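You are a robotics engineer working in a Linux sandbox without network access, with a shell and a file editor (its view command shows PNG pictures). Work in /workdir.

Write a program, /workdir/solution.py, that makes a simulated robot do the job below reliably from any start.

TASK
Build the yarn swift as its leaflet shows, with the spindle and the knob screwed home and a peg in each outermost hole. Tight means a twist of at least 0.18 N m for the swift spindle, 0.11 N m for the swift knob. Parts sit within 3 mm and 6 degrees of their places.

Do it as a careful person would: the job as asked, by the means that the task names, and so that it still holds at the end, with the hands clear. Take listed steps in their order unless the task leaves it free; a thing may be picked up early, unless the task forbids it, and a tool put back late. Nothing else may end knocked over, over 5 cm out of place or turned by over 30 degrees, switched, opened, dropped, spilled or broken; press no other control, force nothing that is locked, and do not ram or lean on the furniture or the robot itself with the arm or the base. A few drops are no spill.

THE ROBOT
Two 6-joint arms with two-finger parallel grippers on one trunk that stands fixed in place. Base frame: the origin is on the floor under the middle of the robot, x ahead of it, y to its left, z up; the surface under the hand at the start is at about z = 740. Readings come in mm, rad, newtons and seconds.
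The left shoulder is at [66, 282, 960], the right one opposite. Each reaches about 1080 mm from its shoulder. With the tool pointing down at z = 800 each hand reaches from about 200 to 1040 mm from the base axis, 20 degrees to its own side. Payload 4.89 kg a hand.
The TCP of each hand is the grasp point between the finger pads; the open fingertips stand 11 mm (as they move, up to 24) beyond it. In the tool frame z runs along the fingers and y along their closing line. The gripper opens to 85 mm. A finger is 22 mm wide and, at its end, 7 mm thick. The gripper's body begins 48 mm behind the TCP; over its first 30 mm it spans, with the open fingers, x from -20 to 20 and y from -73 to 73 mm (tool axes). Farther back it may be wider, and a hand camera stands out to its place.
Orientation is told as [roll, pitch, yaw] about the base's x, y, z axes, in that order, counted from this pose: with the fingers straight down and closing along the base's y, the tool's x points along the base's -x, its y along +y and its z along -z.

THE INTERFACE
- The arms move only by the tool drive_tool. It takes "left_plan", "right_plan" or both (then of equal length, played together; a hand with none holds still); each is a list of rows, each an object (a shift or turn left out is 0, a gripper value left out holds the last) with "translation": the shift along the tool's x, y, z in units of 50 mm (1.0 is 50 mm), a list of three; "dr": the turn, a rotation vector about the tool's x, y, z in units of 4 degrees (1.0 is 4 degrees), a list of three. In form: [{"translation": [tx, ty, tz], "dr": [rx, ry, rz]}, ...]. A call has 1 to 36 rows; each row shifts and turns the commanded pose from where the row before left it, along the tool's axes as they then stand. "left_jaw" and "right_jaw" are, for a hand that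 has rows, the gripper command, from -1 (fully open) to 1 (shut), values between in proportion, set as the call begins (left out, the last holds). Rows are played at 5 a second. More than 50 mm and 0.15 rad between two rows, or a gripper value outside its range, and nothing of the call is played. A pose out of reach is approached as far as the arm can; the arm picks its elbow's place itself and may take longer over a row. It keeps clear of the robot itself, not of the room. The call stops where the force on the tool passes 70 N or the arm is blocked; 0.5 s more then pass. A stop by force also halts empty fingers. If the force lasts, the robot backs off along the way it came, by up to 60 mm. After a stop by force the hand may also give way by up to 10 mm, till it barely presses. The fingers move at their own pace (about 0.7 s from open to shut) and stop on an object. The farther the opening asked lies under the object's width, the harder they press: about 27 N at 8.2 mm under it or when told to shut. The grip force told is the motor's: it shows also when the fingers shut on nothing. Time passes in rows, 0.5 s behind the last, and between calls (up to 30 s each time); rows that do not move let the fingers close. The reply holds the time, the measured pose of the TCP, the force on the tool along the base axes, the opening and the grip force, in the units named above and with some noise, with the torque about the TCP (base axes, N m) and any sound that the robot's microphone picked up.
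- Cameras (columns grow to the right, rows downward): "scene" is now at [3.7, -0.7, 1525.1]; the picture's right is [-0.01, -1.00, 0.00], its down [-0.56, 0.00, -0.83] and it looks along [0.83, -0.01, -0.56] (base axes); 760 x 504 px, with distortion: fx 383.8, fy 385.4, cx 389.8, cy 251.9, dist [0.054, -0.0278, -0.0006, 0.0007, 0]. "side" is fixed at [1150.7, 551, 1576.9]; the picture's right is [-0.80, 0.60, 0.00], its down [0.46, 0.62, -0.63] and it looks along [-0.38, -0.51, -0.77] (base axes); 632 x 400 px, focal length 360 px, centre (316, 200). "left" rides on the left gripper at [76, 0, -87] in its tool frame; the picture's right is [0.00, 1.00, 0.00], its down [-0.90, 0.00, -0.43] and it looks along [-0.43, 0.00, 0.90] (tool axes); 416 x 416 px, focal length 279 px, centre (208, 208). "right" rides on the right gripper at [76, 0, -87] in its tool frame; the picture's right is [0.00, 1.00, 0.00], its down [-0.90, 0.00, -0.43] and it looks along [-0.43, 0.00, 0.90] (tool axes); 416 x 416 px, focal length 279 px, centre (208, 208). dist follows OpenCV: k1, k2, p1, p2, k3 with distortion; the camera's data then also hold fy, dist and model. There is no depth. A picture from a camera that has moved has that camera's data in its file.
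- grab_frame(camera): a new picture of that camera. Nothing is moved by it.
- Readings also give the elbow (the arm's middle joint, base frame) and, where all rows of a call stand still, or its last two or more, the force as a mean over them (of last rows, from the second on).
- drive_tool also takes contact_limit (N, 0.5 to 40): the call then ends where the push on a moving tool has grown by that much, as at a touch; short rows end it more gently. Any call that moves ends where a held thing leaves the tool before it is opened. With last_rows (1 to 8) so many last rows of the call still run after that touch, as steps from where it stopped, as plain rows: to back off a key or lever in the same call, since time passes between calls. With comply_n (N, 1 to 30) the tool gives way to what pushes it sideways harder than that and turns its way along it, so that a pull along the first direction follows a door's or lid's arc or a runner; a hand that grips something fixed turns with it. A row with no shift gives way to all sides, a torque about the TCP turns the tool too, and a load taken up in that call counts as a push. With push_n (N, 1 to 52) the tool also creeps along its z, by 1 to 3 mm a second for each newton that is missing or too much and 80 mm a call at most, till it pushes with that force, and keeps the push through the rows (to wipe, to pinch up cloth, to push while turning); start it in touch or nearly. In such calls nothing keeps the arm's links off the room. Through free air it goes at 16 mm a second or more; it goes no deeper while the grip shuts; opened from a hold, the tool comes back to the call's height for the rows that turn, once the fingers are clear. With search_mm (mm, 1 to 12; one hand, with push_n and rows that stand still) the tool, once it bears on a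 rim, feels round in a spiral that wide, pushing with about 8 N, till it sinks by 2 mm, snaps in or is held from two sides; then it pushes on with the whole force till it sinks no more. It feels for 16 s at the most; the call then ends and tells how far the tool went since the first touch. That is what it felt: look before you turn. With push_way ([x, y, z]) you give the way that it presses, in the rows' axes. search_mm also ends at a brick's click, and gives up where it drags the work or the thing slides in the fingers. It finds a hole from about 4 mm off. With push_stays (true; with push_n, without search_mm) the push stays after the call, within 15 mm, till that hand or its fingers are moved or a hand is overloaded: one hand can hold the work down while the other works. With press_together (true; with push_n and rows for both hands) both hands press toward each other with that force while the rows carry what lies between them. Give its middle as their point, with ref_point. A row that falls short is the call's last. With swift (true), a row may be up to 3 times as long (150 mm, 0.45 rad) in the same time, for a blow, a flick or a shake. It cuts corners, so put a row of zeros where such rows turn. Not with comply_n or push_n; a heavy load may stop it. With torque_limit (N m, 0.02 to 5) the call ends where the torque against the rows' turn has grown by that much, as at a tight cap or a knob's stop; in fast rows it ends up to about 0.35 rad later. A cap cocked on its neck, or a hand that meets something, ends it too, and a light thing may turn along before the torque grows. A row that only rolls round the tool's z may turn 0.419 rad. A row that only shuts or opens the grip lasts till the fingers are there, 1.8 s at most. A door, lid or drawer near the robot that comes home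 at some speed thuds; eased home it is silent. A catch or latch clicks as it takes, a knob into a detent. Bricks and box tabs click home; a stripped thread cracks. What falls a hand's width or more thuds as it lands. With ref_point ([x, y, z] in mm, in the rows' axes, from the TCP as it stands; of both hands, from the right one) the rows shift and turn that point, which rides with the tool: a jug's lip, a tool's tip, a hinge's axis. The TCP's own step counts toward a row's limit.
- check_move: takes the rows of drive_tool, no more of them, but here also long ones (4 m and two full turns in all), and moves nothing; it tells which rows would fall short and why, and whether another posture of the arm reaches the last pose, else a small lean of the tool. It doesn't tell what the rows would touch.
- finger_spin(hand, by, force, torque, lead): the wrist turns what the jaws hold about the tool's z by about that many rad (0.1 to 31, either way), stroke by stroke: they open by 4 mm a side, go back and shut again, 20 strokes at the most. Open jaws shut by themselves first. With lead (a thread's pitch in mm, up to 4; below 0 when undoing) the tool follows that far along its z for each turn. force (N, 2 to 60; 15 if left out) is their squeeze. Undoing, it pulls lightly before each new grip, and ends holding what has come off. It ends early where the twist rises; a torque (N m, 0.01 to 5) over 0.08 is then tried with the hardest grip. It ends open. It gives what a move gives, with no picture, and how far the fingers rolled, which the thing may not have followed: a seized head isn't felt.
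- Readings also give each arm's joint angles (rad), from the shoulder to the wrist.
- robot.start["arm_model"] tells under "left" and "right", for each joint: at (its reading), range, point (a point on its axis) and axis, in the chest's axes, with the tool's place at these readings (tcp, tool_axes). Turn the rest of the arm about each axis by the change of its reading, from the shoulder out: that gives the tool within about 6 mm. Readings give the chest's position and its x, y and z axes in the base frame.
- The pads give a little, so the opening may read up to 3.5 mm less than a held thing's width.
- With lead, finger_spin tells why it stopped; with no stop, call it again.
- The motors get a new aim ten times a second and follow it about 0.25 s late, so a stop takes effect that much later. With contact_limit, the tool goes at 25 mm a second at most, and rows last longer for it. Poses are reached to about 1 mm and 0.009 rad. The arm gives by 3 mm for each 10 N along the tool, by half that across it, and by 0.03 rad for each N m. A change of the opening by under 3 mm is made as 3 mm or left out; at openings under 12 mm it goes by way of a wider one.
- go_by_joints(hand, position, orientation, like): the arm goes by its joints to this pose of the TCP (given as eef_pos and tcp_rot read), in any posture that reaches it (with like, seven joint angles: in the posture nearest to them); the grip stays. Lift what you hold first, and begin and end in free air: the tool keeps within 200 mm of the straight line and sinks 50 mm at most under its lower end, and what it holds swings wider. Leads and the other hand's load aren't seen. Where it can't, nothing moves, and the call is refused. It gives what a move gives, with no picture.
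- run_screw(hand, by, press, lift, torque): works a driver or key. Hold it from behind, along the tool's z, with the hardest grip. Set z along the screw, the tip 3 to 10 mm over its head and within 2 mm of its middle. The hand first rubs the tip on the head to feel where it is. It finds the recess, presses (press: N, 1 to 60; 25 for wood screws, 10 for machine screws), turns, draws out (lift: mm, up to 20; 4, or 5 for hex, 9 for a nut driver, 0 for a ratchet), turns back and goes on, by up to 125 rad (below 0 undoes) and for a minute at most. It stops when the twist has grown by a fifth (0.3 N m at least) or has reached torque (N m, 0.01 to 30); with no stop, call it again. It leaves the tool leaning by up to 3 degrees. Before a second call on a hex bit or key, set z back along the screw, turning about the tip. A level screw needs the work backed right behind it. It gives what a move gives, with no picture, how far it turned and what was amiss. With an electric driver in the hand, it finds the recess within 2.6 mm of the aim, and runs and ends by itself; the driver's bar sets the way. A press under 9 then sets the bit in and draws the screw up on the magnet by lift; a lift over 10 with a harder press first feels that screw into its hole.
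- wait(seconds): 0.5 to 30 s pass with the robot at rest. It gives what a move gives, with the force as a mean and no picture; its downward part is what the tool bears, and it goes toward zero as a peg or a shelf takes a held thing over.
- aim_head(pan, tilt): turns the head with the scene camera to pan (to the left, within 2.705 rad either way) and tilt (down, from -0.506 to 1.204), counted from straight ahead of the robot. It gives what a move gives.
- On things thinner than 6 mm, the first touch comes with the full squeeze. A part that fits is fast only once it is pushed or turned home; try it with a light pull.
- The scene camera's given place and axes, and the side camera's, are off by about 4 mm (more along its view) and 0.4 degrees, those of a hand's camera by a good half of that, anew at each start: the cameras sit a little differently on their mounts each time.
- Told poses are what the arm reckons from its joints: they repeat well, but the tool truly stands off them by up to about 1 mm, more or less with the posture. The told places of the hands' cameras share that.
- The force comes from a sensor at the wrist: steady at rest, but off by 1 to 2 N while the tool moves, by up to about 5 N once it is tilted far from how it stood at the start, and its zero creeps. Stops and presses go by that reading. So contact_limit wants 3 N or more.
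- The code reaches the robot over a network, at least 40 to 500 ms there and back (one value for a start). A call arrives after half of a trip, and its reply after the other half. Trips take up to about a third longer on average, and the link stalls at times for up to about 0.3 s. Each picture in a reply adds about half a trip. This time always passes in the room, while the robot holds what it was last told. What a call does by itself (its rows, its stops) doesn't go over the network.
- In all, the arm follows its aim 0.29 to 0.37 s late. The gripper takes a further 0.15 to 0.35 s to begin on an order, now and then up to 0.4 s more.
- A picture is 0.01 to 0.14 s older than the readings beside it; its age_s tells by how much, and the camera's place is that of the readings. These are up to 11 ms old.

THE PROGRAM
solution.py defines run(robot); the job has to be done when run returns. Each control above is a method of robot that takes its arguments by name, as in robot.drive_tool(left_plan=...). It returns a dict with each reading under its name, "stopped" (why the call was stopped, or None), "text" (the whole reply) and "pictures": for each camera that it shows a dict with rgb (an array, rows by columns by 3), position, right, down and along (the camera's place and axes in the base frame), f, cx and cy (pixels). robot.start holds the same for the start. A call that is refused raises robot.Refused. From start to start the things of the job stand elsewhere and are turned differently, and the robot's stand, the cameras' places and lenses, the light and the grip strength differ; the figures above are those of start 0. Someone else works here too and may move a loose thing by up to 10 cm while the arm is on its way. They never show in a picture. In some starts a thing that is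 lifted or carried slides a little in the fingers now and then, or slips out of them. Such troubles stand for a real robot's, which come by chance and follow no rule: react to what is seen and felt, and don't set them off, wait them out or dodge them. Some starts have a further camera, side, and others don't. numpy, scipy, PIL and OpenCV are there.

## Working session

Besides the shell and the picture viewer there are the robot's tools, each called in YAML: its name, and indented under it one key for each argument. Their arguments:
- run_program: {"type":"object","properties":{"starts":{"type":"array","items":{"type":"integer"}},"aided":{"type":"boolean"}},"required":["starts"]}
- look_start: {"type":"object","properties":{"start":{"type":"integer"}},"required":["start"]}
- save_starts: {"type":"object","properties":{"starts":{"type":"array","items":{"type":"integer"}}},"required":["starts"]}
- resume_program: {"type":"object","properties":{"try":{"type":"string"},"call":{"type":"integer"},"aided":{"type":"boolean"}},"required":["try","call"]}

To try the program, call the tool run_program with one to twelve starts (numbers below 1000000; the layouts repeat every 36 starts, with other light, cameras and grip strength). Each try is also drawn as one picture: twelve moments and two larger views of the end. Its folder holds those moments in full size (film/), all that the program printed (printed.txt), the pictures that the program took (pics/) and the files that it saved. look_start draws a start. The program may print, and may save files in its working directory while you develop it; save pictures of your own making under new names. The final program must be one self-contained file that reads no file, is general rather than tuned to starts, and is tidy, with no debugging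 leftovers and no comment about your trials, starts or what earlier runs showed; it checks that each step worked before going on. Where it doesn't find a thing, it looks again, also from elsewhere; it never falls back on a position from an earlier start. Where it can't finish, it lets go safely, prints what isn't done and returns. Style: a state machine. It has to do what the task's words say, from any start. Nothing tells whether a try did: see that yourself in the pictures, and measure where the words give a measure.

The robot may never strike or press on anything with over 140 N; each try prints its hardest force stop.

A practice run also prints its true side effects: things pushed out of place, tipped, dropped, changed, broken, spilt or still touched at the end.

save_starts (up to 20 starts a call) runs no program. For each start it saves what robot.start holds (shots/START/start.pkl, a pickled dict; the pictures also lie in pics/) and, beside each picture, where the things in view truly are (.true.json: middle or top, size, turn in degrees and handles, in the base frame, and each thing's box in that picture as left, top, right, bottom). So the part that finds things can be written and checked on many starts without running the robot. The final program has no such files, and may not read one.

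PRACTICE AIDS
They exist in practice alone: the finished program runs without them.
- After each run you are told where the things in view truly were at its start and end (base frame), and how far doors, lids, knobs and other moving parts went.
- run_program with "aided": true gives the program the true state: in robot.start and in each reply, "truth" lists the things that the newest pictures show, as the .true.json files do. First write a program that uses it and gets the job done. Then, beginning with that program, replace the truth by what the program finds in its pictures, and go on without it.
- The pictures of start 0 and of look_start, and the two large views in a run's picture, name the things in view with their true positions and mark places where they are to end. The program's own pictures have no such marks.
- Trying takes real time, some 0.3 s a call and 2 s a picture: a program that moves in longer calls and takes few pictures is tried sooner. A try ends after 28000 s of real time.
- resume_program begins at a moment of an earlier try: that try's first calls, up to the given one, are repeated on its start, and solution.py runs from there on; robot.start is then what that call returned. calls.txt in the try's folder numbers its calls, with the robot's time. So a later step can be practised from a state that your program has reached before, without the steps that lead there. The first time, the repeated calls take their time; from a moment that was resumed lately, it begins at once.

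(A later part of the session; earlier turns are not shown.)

run_program:
  starts: [372,374,376,377,378,379,380,382,383,385,386,388]

```text
start 372: the program ran to its end; ended at 1352 s after 476 calls; force stops 0; side effects: none; picture: runs/038_start372/film.png
truly, at the start (base frame, mm): swift foot middle [849.0, 114.0, 758.0], turned -89.0 degrees; cross foot middle [843.0, -140.0, 758.0], turned 0.0 degrees; nylon washer middle [681.0, 356.0, 753.0], turned 149.0 degrees; nylon washer middle [937.0, 171.0, 753.0], turned -54.0 degrees; swift arm middle [777.0, 123.0, 757.0], turned 93.0 degrees; swift arm middle [835.0, 444.0, 757.0], turned 1.0 degrees; yarn peg middle [794.0, -222.0, 806.0], turned -89.0 degrees; yarn peg middle [844.0, -221.0, 806.0], turned -89.0 degrees; yarn peg middle [894.0, -220.0, 806.0], turned -89.0 degrees; yarn peg middle [944.0, -219.0, 806.0], turned -89.0 degrees; swift spindle middle [743.0, -166.0, 782.0], turned 35.0 degrees; swift knob middle [638.0, -147.0, 755.0], turned 81.0 degrees; peg holder middle [844.0, -221.0, 760.0], turned -89.0 degrees; yarn swift project board middle [839.0, 114.0, 744.0], turned -89.0 degrees
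truly, at the end (base frame, mm): swift foot middle [770.0, 138.0, 758.0], turned -134.0 degrees; cross foot middle [770.0, 138.0, 758.0], turned -44.0 degrees; nylon washer middle [770.0, 139.0, 825.0], turned 134.0 degrees; nylon washer middle [771.0, 139.0, 801.0], turned -62.0 degrees; swift arm middle [770.0, 138.0, 813.0], turned -134.0 degrees; swift arm middle [770.0, 138.0, 813.0], turned -44.0 degrees; yarn peg middle [877.0, 250.0, 856.0], turned -61.0 degrees; yarn peg middle [662.0, 27.0, 856.0], turned -62.0 degrees; yarn peg middle [881.0, 31.0, 856.0], turned -75.0 degrees; yarn peg middle [658.0, 246.0, 856.0], turned -53.0 degrees; swift spindle middle [770.0, 138.0, 796.0], turned -139.0 degrees; swift knob middle [770.0, 138.0, 841.0], turned -169.0 degrees
The yarn swift is built.

start 374: the program ran to its end; ended at 957 s after 503 calls; force stops 0; side effects: none; picture: runs/038_start374/film.png
truly, at the start (base frame, mm): swift foot middle [698.0, 112.0, 758.0], turned -88.0 degrees; cross foot middle [797.0, -98.0, 758.0], turned 0.0 degrees; nylon washer middle [626.0, 125.0, 753.0], turned -37.0 degrees; nylon washer middle [952.0, 312.0, 753.0], turned -79.0 degrees; swift arm middle [795.0, 412.0, 757.0], turned 0.0 degrees; swift arm middle [794.0, 487.0, 757.0], turned 0.0 degrees; yarn peg middle [748.0, -178.0, 806.0], turned -90.0 degrees; yarn peg middle [798.0, -178.0, 806.0], turned -90.0 degrees; yarn peg middle [848.0, -178.0, 806.0], turned -90.0 degrees; yarn peg middle [898.0, -177.0, 806.0], turned -90.0 degrees; swift spindle middle [626.0, -174.0, 764.0], turned -152.0 degrees; swift knob middle [617.0, 68.0, 760.0], turned -81.0 degrees; yarn swift project board middle [796.0, 157.0, 744.0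], turned -90.0 degrees; peg holder middle [798.0, -178.0, 760.0], turned -90.0 degrees
truly, at the end (base frame, mm): swift foot middle [746.0, 188.0, 758.0], turned -104.0 degrees; cross foot middle [746.0, 189.0, 758.0], turned -14.0 degrees; nylon washer middle [626.0, 125.0, 753.0], turned -37.0 degrees; nylon washer middle [952.0, 312.0, 753.0], turned -79.0 degrees; swift arm middle [795.0, 412.0, 757.0], turned 0.0 degrees; swift arm middle [794.0, 487.0, 757.0], turned 0.0 degrees; yarn peg middle [748.0, -178.0, 806.0], turned -90.0 degrees; yarn peg middle [798.0, -178.0, 806.0], turned -90.0 degrees; yarn peg middle [848.0, -178.0, 806.0], turned -90.0 degrees; yarn peg middle [898.0, -177.0, 806.0], turned -90.0 degrees; swift spindle middle [730.0, 131.0, 782.0], turned -16.0 degrees; swift knob middle [617.0, 68.0, 760.0], turned -81.0 degrees
Setback while trying to stand the spindle in the feet: the spindle does not sit right
Setback while trying to stand the spindle in the feet: the spindle is nowhere to be seen
Setback while trying to stand the spindle in the feet: the spindle is nowhere to be seen
Setback while trying to stand the spindle in the feet: the spindle is nowhere to be seen
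Setback while trying to stand the spindle in the feet: the spindle is nowhere to be seen
Setback while trying to stand the spindle in the feet: the spindle is nowhere to be seen
Setback while trying to stand the spindle in the feet: the spindle is nowhere to be seen
Setback while trying to stand the spindle in the feet: the spindle is nowhere to be seen
Not done: stand the spindle in the feet; screw the spindle home; put on the lower washer; put on the lower arm; put on the upper arm; put on the upper washer; start the knob on the spindle; screw the knob home; stand a peg in each outermost hole; check the swift.

start 376: the program ran to its end; ended at 1315 s after 470 calls; force stops 0; side effects: none; picture: runs/038_start376/film.png
truly, at the start (base frame, mm): swift foot middle [859.0, 106.0, 758.0], turned -174.0 degrees; cross foot middle [833.0, -106.0, 758.0], turned 0.0 degrees; nylon washer middle [679.0, 225.0, 753.0], turned 150.0 degrees; nylon washer middle [884.0, 216.0, 753.0], turned -103.0 degrees; swift arm middle [836.0, 404.0, 757.0], turned 0.0 degrees; swift arm middle [836.0, 479.0, 757.0], turned 0.0 degrees; yarn peg middle [782.0, -186.0, 806.0], turned -90.0 degrees; yarn peg middle [832.0, -186.0, 806.0], turned -90.0 degrees; yarn peg middle [882.0, -186.0, 806.0], turned -90.0 degrees; yarn peg middle [932.0, -187.0, 806.0], turned -90.0 degrees; swift spindle middle [725.0, -56.0, 767.0], turned 93.0 degrees; swift knob middle [810.0, 25.0, 760.0], turned -62.0 degrees; peg holder middle [832.0, -186.0, 760.0], turned -90.0 degrees; yarn swift project board middle [835.0, 149.0, 744.0], turned -90.0 degrees
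truly, at the end (base frame, mm): swift foot middle [776.0, 223.0, 758.0], turned -136.0 degrees; cross foot middle [776.0, 223.0, 758.0], turned -45.0 degrees; nylon washer middle [777.0, 223.0, 801.0], turned 150.0 degrees; nylon washer middle [776.0, 223.0, 825.0], turned -104.0 degrees; swift arm middle [777.0, 223.0, 813.0], turned 43.0 degrees; swift arm middle [777.0, 223.0, 813.0], turned -47.0 degrees; yarn peg middle [890.0, 329.0, 856.0], turned -75.0 degrees; yarn peg middle [664.0, 117.0, 856.0], turned -71.0 degrees; yarn peg middle [671.0, 336.0, 856.0], turned -56.0 degrees; yarn peg middle [883.0, 110.0, 856.0], turned -64.0 degrees; swift spindle middle [776.0, 223.0, 796.0], turned -3.0 degrees; swift knob middle [776.0, 223.0, 841.0], turned -39.0 degrees
Setback while trying to start the knob on the spindle: the knob is not where it was
The yarn swift is built.

start 377: the program ran to its end; ended at 1350 s after 487 calls; force stops 0; side effects: none; picture: runs/038_start377/film.png
truly, at the start (base frame, mm): swift foot middle [803.0, 49.0, 758.0], turned 116.0 degrees; cross foot middle [791.0, -258.0, 758.0], turned 0.0 degrees; nylon washer middle [658.0, 127.0, 753.0], turned 178.0 degrees; nylon washer middle [942.0, -58.0, 753.0], turned -102.0 degrees; swift arm middle [802.0, 267.0, 757.0], turned -175.0 degrees; swift arm middle [792.0, 327.0, 757.0], turned 0.0 degrees; yarn peg middle [741.0, -338.0, 806.0], turned -90.0 degrees; yarn peg middle [791.0, -338.0, 806.0], turned -90.0 degrees; yarn peg middle [841.0, -338.0, 806.0], turned -90.0 degrees; yarn peg middle [891.0, -338.0, 806.0], turned -90.0 degrees; swift spindle middle [681.0, -103.0, 764.0], turned 62.0 degrees; swift knob middle [600.0, -39.0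, 752.0], turned -99.0 degrees; yarn swift project board middle [792.0, -3.0, 744.0], turned -90.0 degrees; peg holder middle [791.0, -338.0, 760.0], turned -90.0 degrees
truly, at the end (base frame, mm): swift foot middle [751.0, 78.0, 758.0], turned 105.0 degrees; cross foot middle [751.0, 78.0, 758.0], turned 15.0 degrees; nylon washer middle [750.0, 78.0, 801.0], turned 179.0 degrees; nylon washer middle [751.0, 78.0, 825.0], turned -98.0 degrees; swift arm middle [750.0, 78.0, 813.0], turned 103.0 degrees; swift arm middle [750.0, 78.0, 813.0], turned 14.0 degrees; yarn peg middle [600.0, 40.0, 856.0], turned -68.0 degrees; yarn peg middle [900.0, 116.0, 856.0], turned -67.0 degrees; yarn peg middle [714.0, 228.0, 856.0], turned -55.0 degrees; yarn peg middle [786.0, -73.0, 856.0], turned 125.0 degrees; swift spindle middle [751.0, 78.0, 796.0], turned 93.0 degrees; swift knob middle [751.0, 78.0, 841.0], turned 144.0 degrees; peg holder middle [792.0, -338.0, 760.0], turned -90.0 degrees
Setback while trying to stand a peg in each outermost hole: the peg slipped out of the fingers
Setback while trying to stand a peg in each outermost hole: the peg is not where it was
The yarn swift is built.

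start 378: the program ran to its end; ended at 1157 s after 442 calls; force stops 0; side effects: none; picture: runs/038_start378/film.png
truly, at the start (base frame, mm): swift foot middle [803.0, -116.0, 758.0], turned -53.0 degrees; cross foot middle [844.0, -267.0, 758.0], turned 1.0 degrees; nylon washer middle [736.0, 96.0, 753.0], turned -163.0 degrees; nylon washer middle [969.0, -64.0, 753.0], turned 15.0 degrees; swift arm middle [839.0, 243.0, 757.0], turned 1.0 degrees; swift arm middle [839.0, 318.0, 757.0], turned 1.0 degrees; yarn peg middle [795.0, -348.0, 806.0], turned -89.0 degrees; yarn peg middle [845.0, -347.0, 806.0], turned -89.0 degrees; yarn peg middle [895.0, -347.0, 806.0], turned -89.0 degrees; yarn peg middle [945.0, -346.0, 806.0], turned -89.0 degrees; swift spindle middle [648.0, -398.0, 755.0], turned 54.0 degrees; swift knob middle [680.0, -167.0, 760.0], turned -175.0 degrees; yarn swift project board middle [842.0, -12.0, 744.0], turned -89.0 degrees
truly, at the end (base frame, mm): swift foot middle [804.0, -83.0, 758.0], turned -31.0 degrees; cross foot middle [804.0, -83.0, 758.0], turned 59.0 degrees; nylon washer middle [804.0, -83.0, 825.0], turned -176.0 degrees; nylon washer middle [803.0, -83.0, 801.0], turned 10.0 degrees; swift arm middle [804.0, -83.0, 813.0], turned -32.0 degrees; swift arm middle [804.0, -83.0, 813.0], turned -122.0 degrees; yarn peg middle [673.0, 0.0, 856.0], turned -53.0 degrees; yarn peg middle [935.0, -166.0, 856.0], turned -71.0 degrees; yarn peg middle [721.0, -214.0, 856.0], turned -74.0 degrees; yarn peg middle [887.0, 48.0, 856.0], turned -67.0 degrees; swift spindle middle [804.0, -83.0, 796.0], turned 48.0 degrees; swift knob middle [804.0, -83.0, 841.0], turned -176.0 degrees
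Setback while trying to put on the upper arm: the arm is not where it was
The yarn swift is built.

start 379: the program ran to its end; ended at 1186 s after 407 calls; force stops 0; side effects: none; picture: runs/038_start379/film.png
truly, at the start (base frame, mm): swift foot middle [603.0, -19.0, 757.0], turned -90.0 degrees; cross foot middle [784.0, -132.0, 758.0], turned -1.0 degrees; nylon washer middle [652.0, 223.0, 753.0], turned -155.0 degrees; nylon washer middle [876.0, 181.0, 753.0], turned 121.0 degrees; swift arm middle [795.0, 378.0, 757.0], turned -1.0 degrees; swift arm middle [797.0, 453.0, 757.0], turned -1.0 degrees; yarn peg middle [732.0, -211.0, 806.0], turned -91.0 degrees; yarn peg middle [782.0, -212.0, 806.0], turned -91.0 degrees; yarn peg middle [832.0, -213.0, 806.0], turned -91.0 degrees; yarn peg middle [882.0, -214.0, 806.0], turned -91.0 degrees; swift spindle middle [776.0, -75.0, 764.0], turned -96.0 degrees; swift knob middle [630.0, 153.0, 760.0], turned 96.0 degrees; yarn swift project board middle [790.0, 123.0, 744.0], turned -91.0 degrees; peg holder middle [782.0, -212.0, 760.0], turned -91.0 degrees
truly, at the end (base frame, mm): swift foot middle [737.0, 84.0, 758.0], turned -92.0 degrees; cross foot middle [737.0, 85.0, 758.0], turned -1.0 degrees; nylon washer middle [737.0, 85.0, 801.0], turned -167.0 degrees; nylon washer middle [737.0, 84.0, 825.0], turned 116.0 degrees; swift arm middle [737.0, 84.0, 813.0], turned -93.0 degrees; swift arm middle [737.0, 84.0, 813.0], turned -3.0 degrees; yarn peg middle [746.0, 239.0, 856.0], turned -65.0 degrees; yarn peg middle [729.0, -71.0, 856.0], turned -72.0 degrees; yarn peg middle [892.0, 76.0, 856.0], turned -75.0 degrees; yarn peg middle [582.0, 92.0, 856.0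], turned -68.0 degrees; swift spindle middle [737.0, 84.0, 796.0], turned -141.0 degrees; swift knob middle [737.0, 84.0, 841.0], turned 96.0 degrees; peg holder middle [782.0, -211.0, 760.0], turned -91.0 degrees
The yarn swift is built.

start 380: the program ran to its end; ended at 1112 s after 413 calls; force stops 0; side effects: none; picture: runs/038_start380/film.png
truly, at the start (base frame, mm): swift foot middle [809.0, 93.0, 758.0], turned 95.0 degrees; cross foot middle [837.0, -144.0, 758.0], turned 1.0 degrees; nylon washer middle [656.0, 101.0, 753.0], turned 30.0 degrees; nylon washer middle [907.0, 230.0, 753.0], turned -112.0 degrees; swift arm middle [824.0, 366.0, 757.0], turned 1.0 degrees; swift arm middle [822.0, 441.0, 757.0], turned 1.0 degrees; yarn peg middle [789.0, -225.0, 806.0], turned -89.0 degrees; yarn peg middle [839.0, -224.0, 806.0], turned -89.0 degrees; yarn peg middle [889.0, -222.0, 806.0], turned -89.0 degrees; yarn peg middle [939.0, -221.0, 806.0], turned -89.0 degrees; swift spindle middle [881.0, -69.0, 764.0], turned -67.0 degrees; swift knob middle [760.0, 264.0, 760.0], turned 34.0 degrees; yarn swift project board middle [830.0, 111.0, 744.0], turned -89.0 degrees; peg holder middle [839.0, -224.0, 760.0], turned -89.0 degrees
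truly, at the end (base frame, mm): swift foot middle [780.0, 143.0, 758.0], turned 62.0 degrees; cross foot middle [780.0, 143.0, 758.0], turned -28.0 degrees; nylon washer middle [780.0, 142.0, 825.0], turned 33.0 degrees; nylon washer middle [780.0, 143.0, 801.0], turned -119.0 degrees; swift arm middle [779.0, 142.0, 813.0], turned 62.0 degrees; swift arm middle [779.0, 143.0, 813.0], turned -28.0 degrees; yarn peg middle [853.0, 279.0, 856.0], turned -51.0 degrees; yarn peg middle [706.0, 6.0, 856.0], turned -62.0 degrees; yarn peg middle [916.0, 69.0, 856.0], turned -69.0 degrees; yarn peg middle [643.0, 216.0, 856.0], turned -56.0 degrees; swift spindle middle [780.0, 143.0, 796.0], turned -76.0 degrees; swift knob middle [780.0, 143.0, 841.0], turned 31.0 degrees
The yarn swift is built.

start 382: the program ran to its end; ended at 1194 s after 414 calls; force stops 0; side effects: none; picture: runs/038_start382/film.png
truly, at the start (base frame, mm): swift foot middle [818.0, 232.0, 758.0], turned -6.0 degrees; cross foot middle [799.0, -69.0, 758.0], turned 1.0 degrees; nylon washer middle [716.0, 326.0, 753.0], turned -17.0 degrees; nylon washer middle [877.0, 117.0, 753.0], turned 135.0 degrees; swift arm middle [789.0, 441.0, 757.0], turned 1.0 degrees; swift arm middle [787.0, 516.0, 757.0], turned 1.0 degrees; yarn peg middle [750.0, -150.0, 806.0], turned -89.0 degrees; yarn peg middle [800.0, -149.0, 806.0], turned -89.0 degrees; yarn peg middle [850.0, -148.0, 806.0], turned -89.0 degrees; yarn peg middle [900.0, -147.0, 806.0], turned -89.0 degrees; swift spindle middle [779.0, 14.0, 764.0], turned -149.0 degrees; swift knob middle [624.0, -107.0, 760.0], turned 163.0 degrees; peg holder middle [800.0, -149.0, 760.0], turned -89.0 degrees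; yarn swift project board middle [794.0, 186.0, 744.0], turned -89.0 degrees
truly, at the end (base frame, mm): swift foot middle [725.0, 173.0, 758.0], turned -45.0 degrees; cross foot middle [725.0, 173.0, 758.0], turned 46.0 degrees; nylon washer middle [725.0, 173.0, 825.0], turned -27.0 degrees; nylon washer middle [725.0, 173.0, 801.0], turned 131.0 degrees; swift arm middle [725.0, 173.0, 813.0], turned -44.0 degrees; swift arm middle [725.0, 173.0, 813.0], turned 45.0 degrees; yarn peg middle [835.0, 283.0, 856.0], turned -52.0 degrees; yarn peg middle [615.0, 282.0, 856.0], turned -60.0 degrees; yarn peg middle [616.0, 63.0, 856.0], turned -75.0 degrees; yarn peg middle [836.0, 65.0, 856.0], turned -76.0 degrees; swift spindle middle [725.0, 173.0, 796.0], turned -177.0 degrees; swift knob middle [725.0, 173.0, 841.0], turned -177.0 degrees
The yarn swift is built.

start 383: the program ran to its end; ended at 1254 s after 426 calls; force stops 0; side effects: none; picture: runs/038_start383/film.png
truly, at the start (base frame, mm): swift foot middle [787.0, 34.0, 758.0], turned 21.0 degrees; cross foot middle [835.0, -193.0, 758.0], turned -1.0 degrees; nylon washer middle [751.0, 152.0, 753.0], turned 52.0 degrees; nylon washer middle [946.0, -14.0, 753.0], turned -159.0 degrees; swift arm middle [876.0, 341.0, 757.0], turned 177.0 degrees; swift arm middle [840.0, 392.0, 757.0], turned -1.0 degrees; yarn peg middle [784.0, -272.0, 806.0], turned -91.0 degrees; yarn peg middle [834.0, -273.0, 806.0], turned -91.0 degrees; yarn peg middle [884.0, -273.0, 806.0], turned -91.0 degrees; yarn peg middle [934.0, -274.0, 806.0], turned -91.0 degrees; swift spindle middle [816.0, -312.0, 763.0], turned -78.0 degrees; swift knob middle [803.0, -89.0, 760.0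], turned 61.0 degrees; yarn swift project board middle [837.0, 62.0, 744.0], turned -91.0 degrees; peg holder middle [834.0, -273.0, 760.0], turned -91.0 degrees
truly, at the end (base frame, mm): swift foot middle [771.0, 42.0, 758.0], turned 39.0 degrees; cross foot middle [771.0, 43.0, 758.0], turned -51.0 degrees; nylon washer middle [771.0, 43.0, 801.0], turned 39.0 degrees; nylon washer middle [771.0, 43.0, 825.0], turned -153.0 degrees; swift arm middle [771.0, 43.0, 813.0], turned -141.0 degrees; swift arm middle [771.0, 42.0, 813.0], turned -51.0 degrees; yarn peg middle [892.0, 140.0, 856.0], turned -62.0 degrees; yarn peg middle [651.0, -55.0, 856.0], turned -71.0 degrees; yarn peg middle [869.0, -78.0, 856.0], turned -73.0 degrees; yarn peg middle [674.0, 163.0, 856.0], turned -61.0 degrees; swift spindle middle [771.0, 42.0, 796.0], turned 76.0 degrees; swift knob middle [771.0, 42.0, 841.0], turned 70.0 degrees
The yarn swift is built.

start 385: the program ran to its end; ended at 1266 s after 468 calls; force stops 0; side effects: none; picture: runs/038_start385/film.png
truly, at the start (base frame, mm): swift foot middle [705.0, -45.0, 758.0], turned -169.0 degrees; cross foot middle [795.0, -224.0, 758.0], turned 1.0 degrees; nylon washer middle [733.0, 418.0, 750.0], turned -66.0 degrees; nylon washer middle [925.0, -72.0, 753.0], turned -97.0 degrees; swift arm middle [785.0, 286.0, 757.0], turned 1.0 degrees; swift arm middle [783.0, 361.0, 757.0], turned 1.0 degrees; yarn peg middle [747.0, -305.0, 806.0], turned -89.0 degrees; yarn peg middle [797.0, -304.0, 806.0], turned -89.0 degrees; yarn peg middle [847.0, -303.0, 806.0], turned -89.0 degrees; yarn peg middle [897.0, -302.0, 806.0], turned -89.0 degrees; swift spindle middle [773.0,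 -153.0, 764.0], turned 158.0 degrees; swift knob middle [819.0, 55.0, 760.0], turned -163.0 degrees; peg holder middle [797.0, -304.0, 760.0], turned -89.0 degrees; yarn swift project board middle [790.0, 31.0, 744.0], turned -89.0 degrees
truly, at the end (base frame, mm): swift foot middle [720.0, 50.0, 758.0], turned -135.0 degrees; cross foot middle [720.0, 50.0, 758.0], turned -45.0 degrees; nylon washer middle [720.0, 50.0, 825.0], turned -116.0 degrees; nylon washer middle [720.0, 50.0, 801.0], turned -96.0 degrees; swift arm middle [720.0, 50.0, 813.0], turned 44.0 degrees; swift arm middle [720.0, 50.0, 813.0], turned -46.0 degrees; yarn peg middle [831.0, 158.0, 856.0], turned -64.0 degrees; yarn peg middle [609.0, -58.0, 856.0], turned -59.0 degrees; yarn peg middle [828.0, -61.0, 856.0], turned -69.0 degrees; yarn peg middle [612.0, 161.0, 856.0], turned -44.0 degrees; swift spindle middle [720.0, 50.0, 796.0], turned -107.0 degrees; swift knob middle [720.0, 50.0, 841.0], turned -172.0 degrees; peg holder middle [797.0, -305.0, 760.0], turned -89.0 degrees
Setback while trying to lay down the swift foot: the swift foot is not where it was
The yarn swift is built.

start 386: the program ran to its end; ended at 1236 s after 404 calls; force stops 0; side effects: none; picture: runs/038_start386/film.png
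truly, at the start (base frame, mm): swift foot middle [876.0, -44.0, 758.0], turned 151.0 degrees; cross foot middle [839.0, -268.0, 758.0], turned 1.0 degrees; nylon washer middle [693.0, 23.0, 753.0], turned 61.0 degrees; nylon washer middle [893.0, 97.0, 753.0], turned 45.0 degrees; swift arm middle [833.0, 241.0, 757.0], turned 1.0 degrees; swift arm middle [832.0, 316.0, 757.0], turned 1.0 degrees; yarn peg middle [790.0, -349.0, 806.0], turned -89.0 degrees; yarn peg middle [840.0, -348.0, 806.0], turned -89.0 degrees; yarn peg middle [890.0, -348.0, 806.0], turned -89.0 degrees; yarn peg middle [940.0, -347.0, 806.0], turned -89.0 degrees; swift spindle middle [689.0, -258.0, 764.0], turned -80.0 degrees; swift knob middle [749.0, 112.0, 760.0], turned -125.0 degrees; peg holder middle [840.0, -348.0, 760.0], turned -89.0 degrees
truly, at the end (base frame, mm): swift foot middle [789.0, -73.0, 758.0], turned 166.0 degrees; cross foot middle [788.0, -73.0, 758.0], turned 76.0 degrees; nylon washer middle [788.0, -73.0, 825.0], turned 55.0 degrees; nylon washer middle [789.0, -74.0, 801.0], turned 37.0 degrees; swift arm middle [789.0, -73.0, 813.0], turned -16.0 degrees; swift arm middle [789.0, -73.0, 813.0], turned -106.0 degrees; yarn peg middle [746.0, -222.0, 856.0], turned -76.0 degrees; yarn peg middle [831.0, 76.0, 856.0], turned -49.0 degrees; yarn peg middle [640.0, -30.0, 856.0], turned -64.0 degrees; yarn peg middle [938.0, -116.0, 856.0], turned -70.0 degrees; swift spindle middle [789.0, -73.0, 796.0], turned -100.0 degrees; swift knob middle [789.0, -73.0, 841.0], turned -128.0 degrees; peg holder middle [841.0, -349.0, 760.0], turned -89.0 degrees
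The yarn swift is built.

start 388: the program ran to its end; ended at 1204 s after 414 calls; force stops 0; side effects: none; picture: runs/038_start388/film.png
truly, at the start (base frame, mm): swift foot middle [819.0, -39.0, 758.0], turned 0.0 degrees; cross foot middle [845.0, -254.0, 758.0], turned -1.0 degrees; nylon washer middle [825.0, 133.0, 753.0], turned 96.0 degrees; nylon washer middle [943.0, 150.0, 753.0], turned -136.0 degrees; swift arm middle [851.0, 256.0, 757.0], turned -1.0 degrees; swift arm middle [852.0, 331.0, 757.0], turned -1.0 degrees; yarn peg middle [794.0, -333.0, 806.0], turned -91.0 degrees; yarn peg middle [844.0, -333.0, 806.0], turned -91.0 degrees; yarn peg middle [894.0, -334.0, 806.0], turned -91.0 degrees; yarn peg middle [944.0, -335.0, 806.0], turned -91.0 degrees; swift spindle middle [696.0, -97.0, 764.0], turned 43.0 degrees; swift knob middle [778.0, 44.0, 760.0], turned -147.0 degrees; peg holder middle [844.0, -333.0, 760.0], turned -91.0 degrees
truly, at the end (base frame, mm): swift foot middle [808.0, -47.0, 758.0], turned -31.0 degrees; cross foot middle [808.0, -47.0, 758.0], turned 59.0 degrees; nylon washer middle [807.0, -47.0, 801.0], turned 87.0 degrees; nylon washer middle [808.0, -47.0, 825.0], turned -158.0 degrees; swift arm middle [807.0, -48.0, 813.0], turned -31.0 degrees; swift arm middle [808.0, -48.0, 813.0], turned 59.0 degrees; yarn peg middle [888.0, 85.0, 856.0], turned -68.0 degrees; yarn peg middle [727.0, -180.0, 856.0], turned -76.0 degrees; yarn peg middle [675.0, 33.0, 856.0], turned -70.0 degrees; yarn peg middle [940.0, -128.0, 856.0], turned -77.0 degrees; swift spindle middle [808.0, -47.0, 796.0], turned 53.0 degrees; swift knob middle [808.0, -47.0, 841.0], turned -147.0 degrees
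The yarn swift is built.
```

```bash
cd /workdir; ls runs/038_start374 | head; cat runs/038_start374/printed.txt; wc -l runs/038_start374/calls.txt; ls runs/038_start374/pics | wc -l
```

```text
calls.txt
film
film.png
pics
printed.txt
solution.py
Setback while trying to stand the spindle in the feet: the spindle does not sit right
Setback while trying to stand the spindle in the feet: the spindle is nowhere to be seen
Setback while trying to stand the spindle in the feet: the spindle is nowhere to be seen
Setback while trying to stand the spindle in the feet: the spindle is nowhere to be seen
Setback while trying to stand the spindle in the feet: the spindle is nowhere to be seen
Setback while trying to stand the spindle in the feet: the spindle is nowhere to be seen
Setback while trying to stand the spindle in the feet: the spindle is nowhere to be seen
Setback while trying to stand the spindle in the feet: the spindle is nowhere to be seen
Not done: stand the spindle in the feet; screw the spindle home; put on the lower washer; put on the lower arm; put on the upper arm; put on the upper washer; start the knob on the spindle; screw the knob home; stand a peg in each outermost hole; check the swift.
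503 runs/038_start374/calls.txt
428
```

View /workdir/runs/038_start374/film.png

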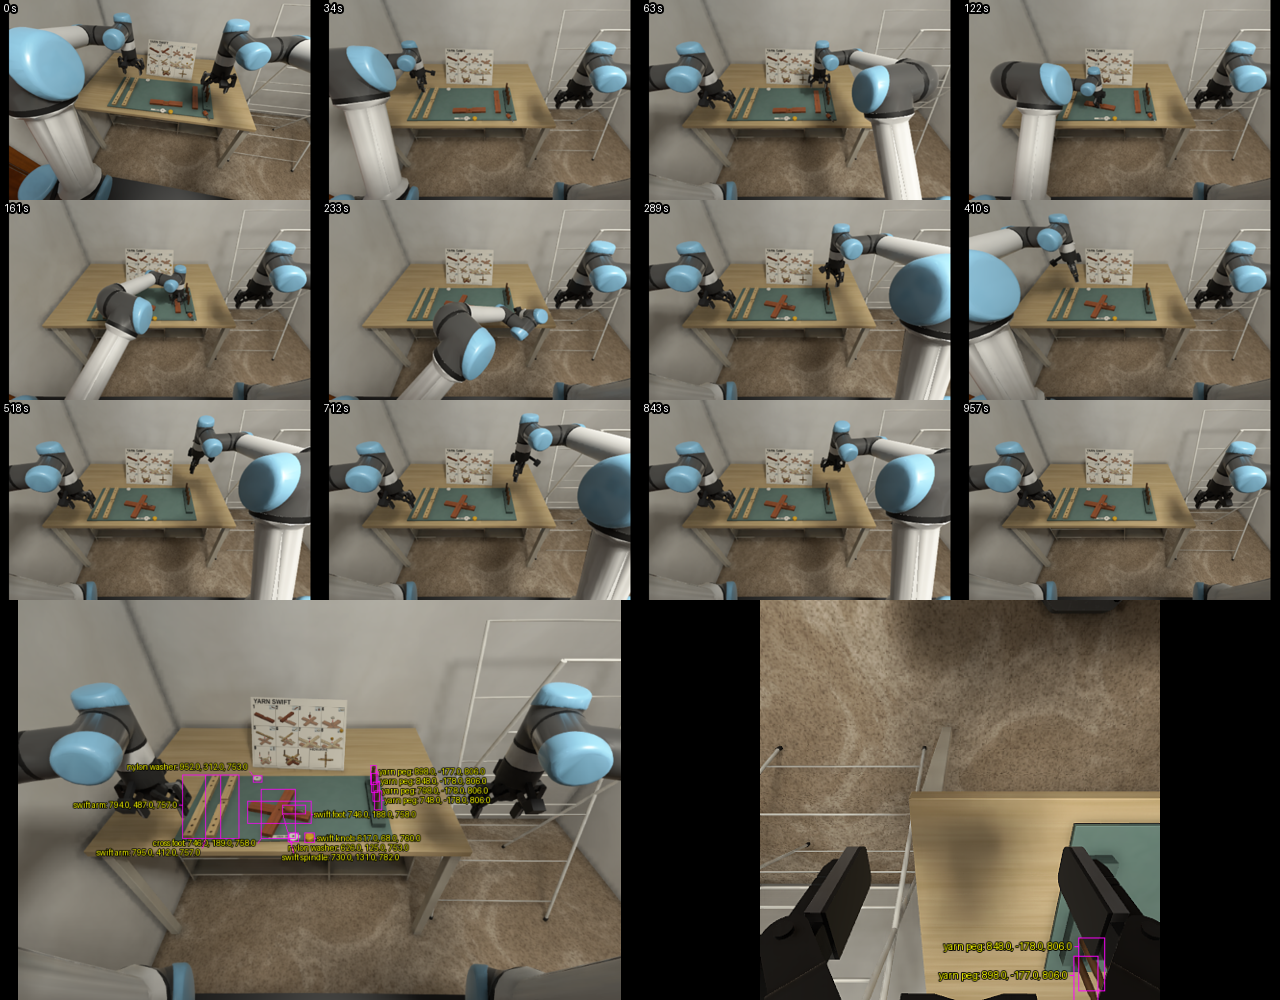

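```bash
cd /workdir; awk '{print}' runs/038_start374/calls.txt | cut -c1-170 | sed -n 95,190p
```

```text
95 201.1 s grab_frame
96 204.0 s drive_tool
97 204.4 s grab_frame
98 208.9 s drive_tool
99 209.3 s grab_frame
100 213.8 s drive_tool
101 214.1 s grab_frame
102 218.4 s drive_tool
103 218.7 s grab_frame
104 228.0 s drive_tool
105 228.3 s grab_frame
106 229.8 s drive_tool
107 232.6 s drive_tool
108 234.3 s drive_tool
109 236.2 s drive_tool
110 240.9 s drive_tool
111 241.2 s grab_frame
112 243.0 s drive_tool
113 243.4 s grab_frame
114 245.2 s drive_tool
115 246.5 s drive_tool
116 249.6 s drive_tool
117 251.2 s drive_tool
118 252.7 s drive_tool
119 254.7 s drive_tool
120 258.6 s drive_tool
121 258.9 s grab_frame
122 263.4 s drive_tool
123 263.8 s grab_frame
124 265.6 s drive_tool
125 272.0 s drive_tool
126 274.7 s drive_tool
127 275.0 s grab_frame
128 276.9 s drive_tool
129 277.2 s grab_frame
130 279.5 s drive_tool
131 279.8 s grab_frame
132 281.8 s drive_tool
133 282.0 s grab_frame
134 285.6 s drive_tool
135 289.1 s drive_tool
136 289.4 s grab_frame
137 291.3 s drive_tool
138 291.6 s grab_frame
139 293.9 s drive_tool
140 294.2 s grab_frame
141 296.1 s drive_tool
142 296.4 s grab_frame
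143 303.6 s drive_tool
144 306.5 s drive_tool
145 306.8 s grab_frame
146 308.8 s drive_tool
147 309.1 s grab_frame
148 311.5 s drive_tool
149 312.0 s grab_frame
150 314.0 s drive_tool
151 314.3 s grab_frame
152 318.0 s drive_tool
153 321.7 s drive_tool
154 322.1 s grab_frame
155 324.0 s drive_tool
156 324.3 s grab_frame
157 326.6 s drive_tool
158 327.0 s grab_frame
159 328.9 s drive_tool
160 329.2 s grab_frame
161 336.7 s drive_tool
162 338.8 s drive_tool
163 339.1 s grab_frame
164 341.2 s drive_tool
165 341.6 s grab_frame
166 343.9 s drive_tool
167 344.2 s grab_frame
168 346.1 s drive_tool
169 346.4 s grab_frame
170 348.9 s drive_tool
171 351.6 s drive_tool
172 351.9 s grab_frame
173 353.8 s drive_tool
174 354.1 s grab_frame
175 356.5 s drive_tool
176 356.8 s grab_frame
177 358.7 s drive_tool
178 359.0 s grab_frame
179 368.7 s drive_tool
180 371.6 s drive_tool
181 371.9 s grab_frame
182 373.8 s drive_tool
183 374.1 s grab_frame
184 376.5 s drive_tool
185 376.8 s grab_frame
186 378.7 s drive_tool
187 379.0 s grab_frame
188 382.5 s drive_tool
189 386.0 s drive_tool
190 386.4 s grab_frame
```

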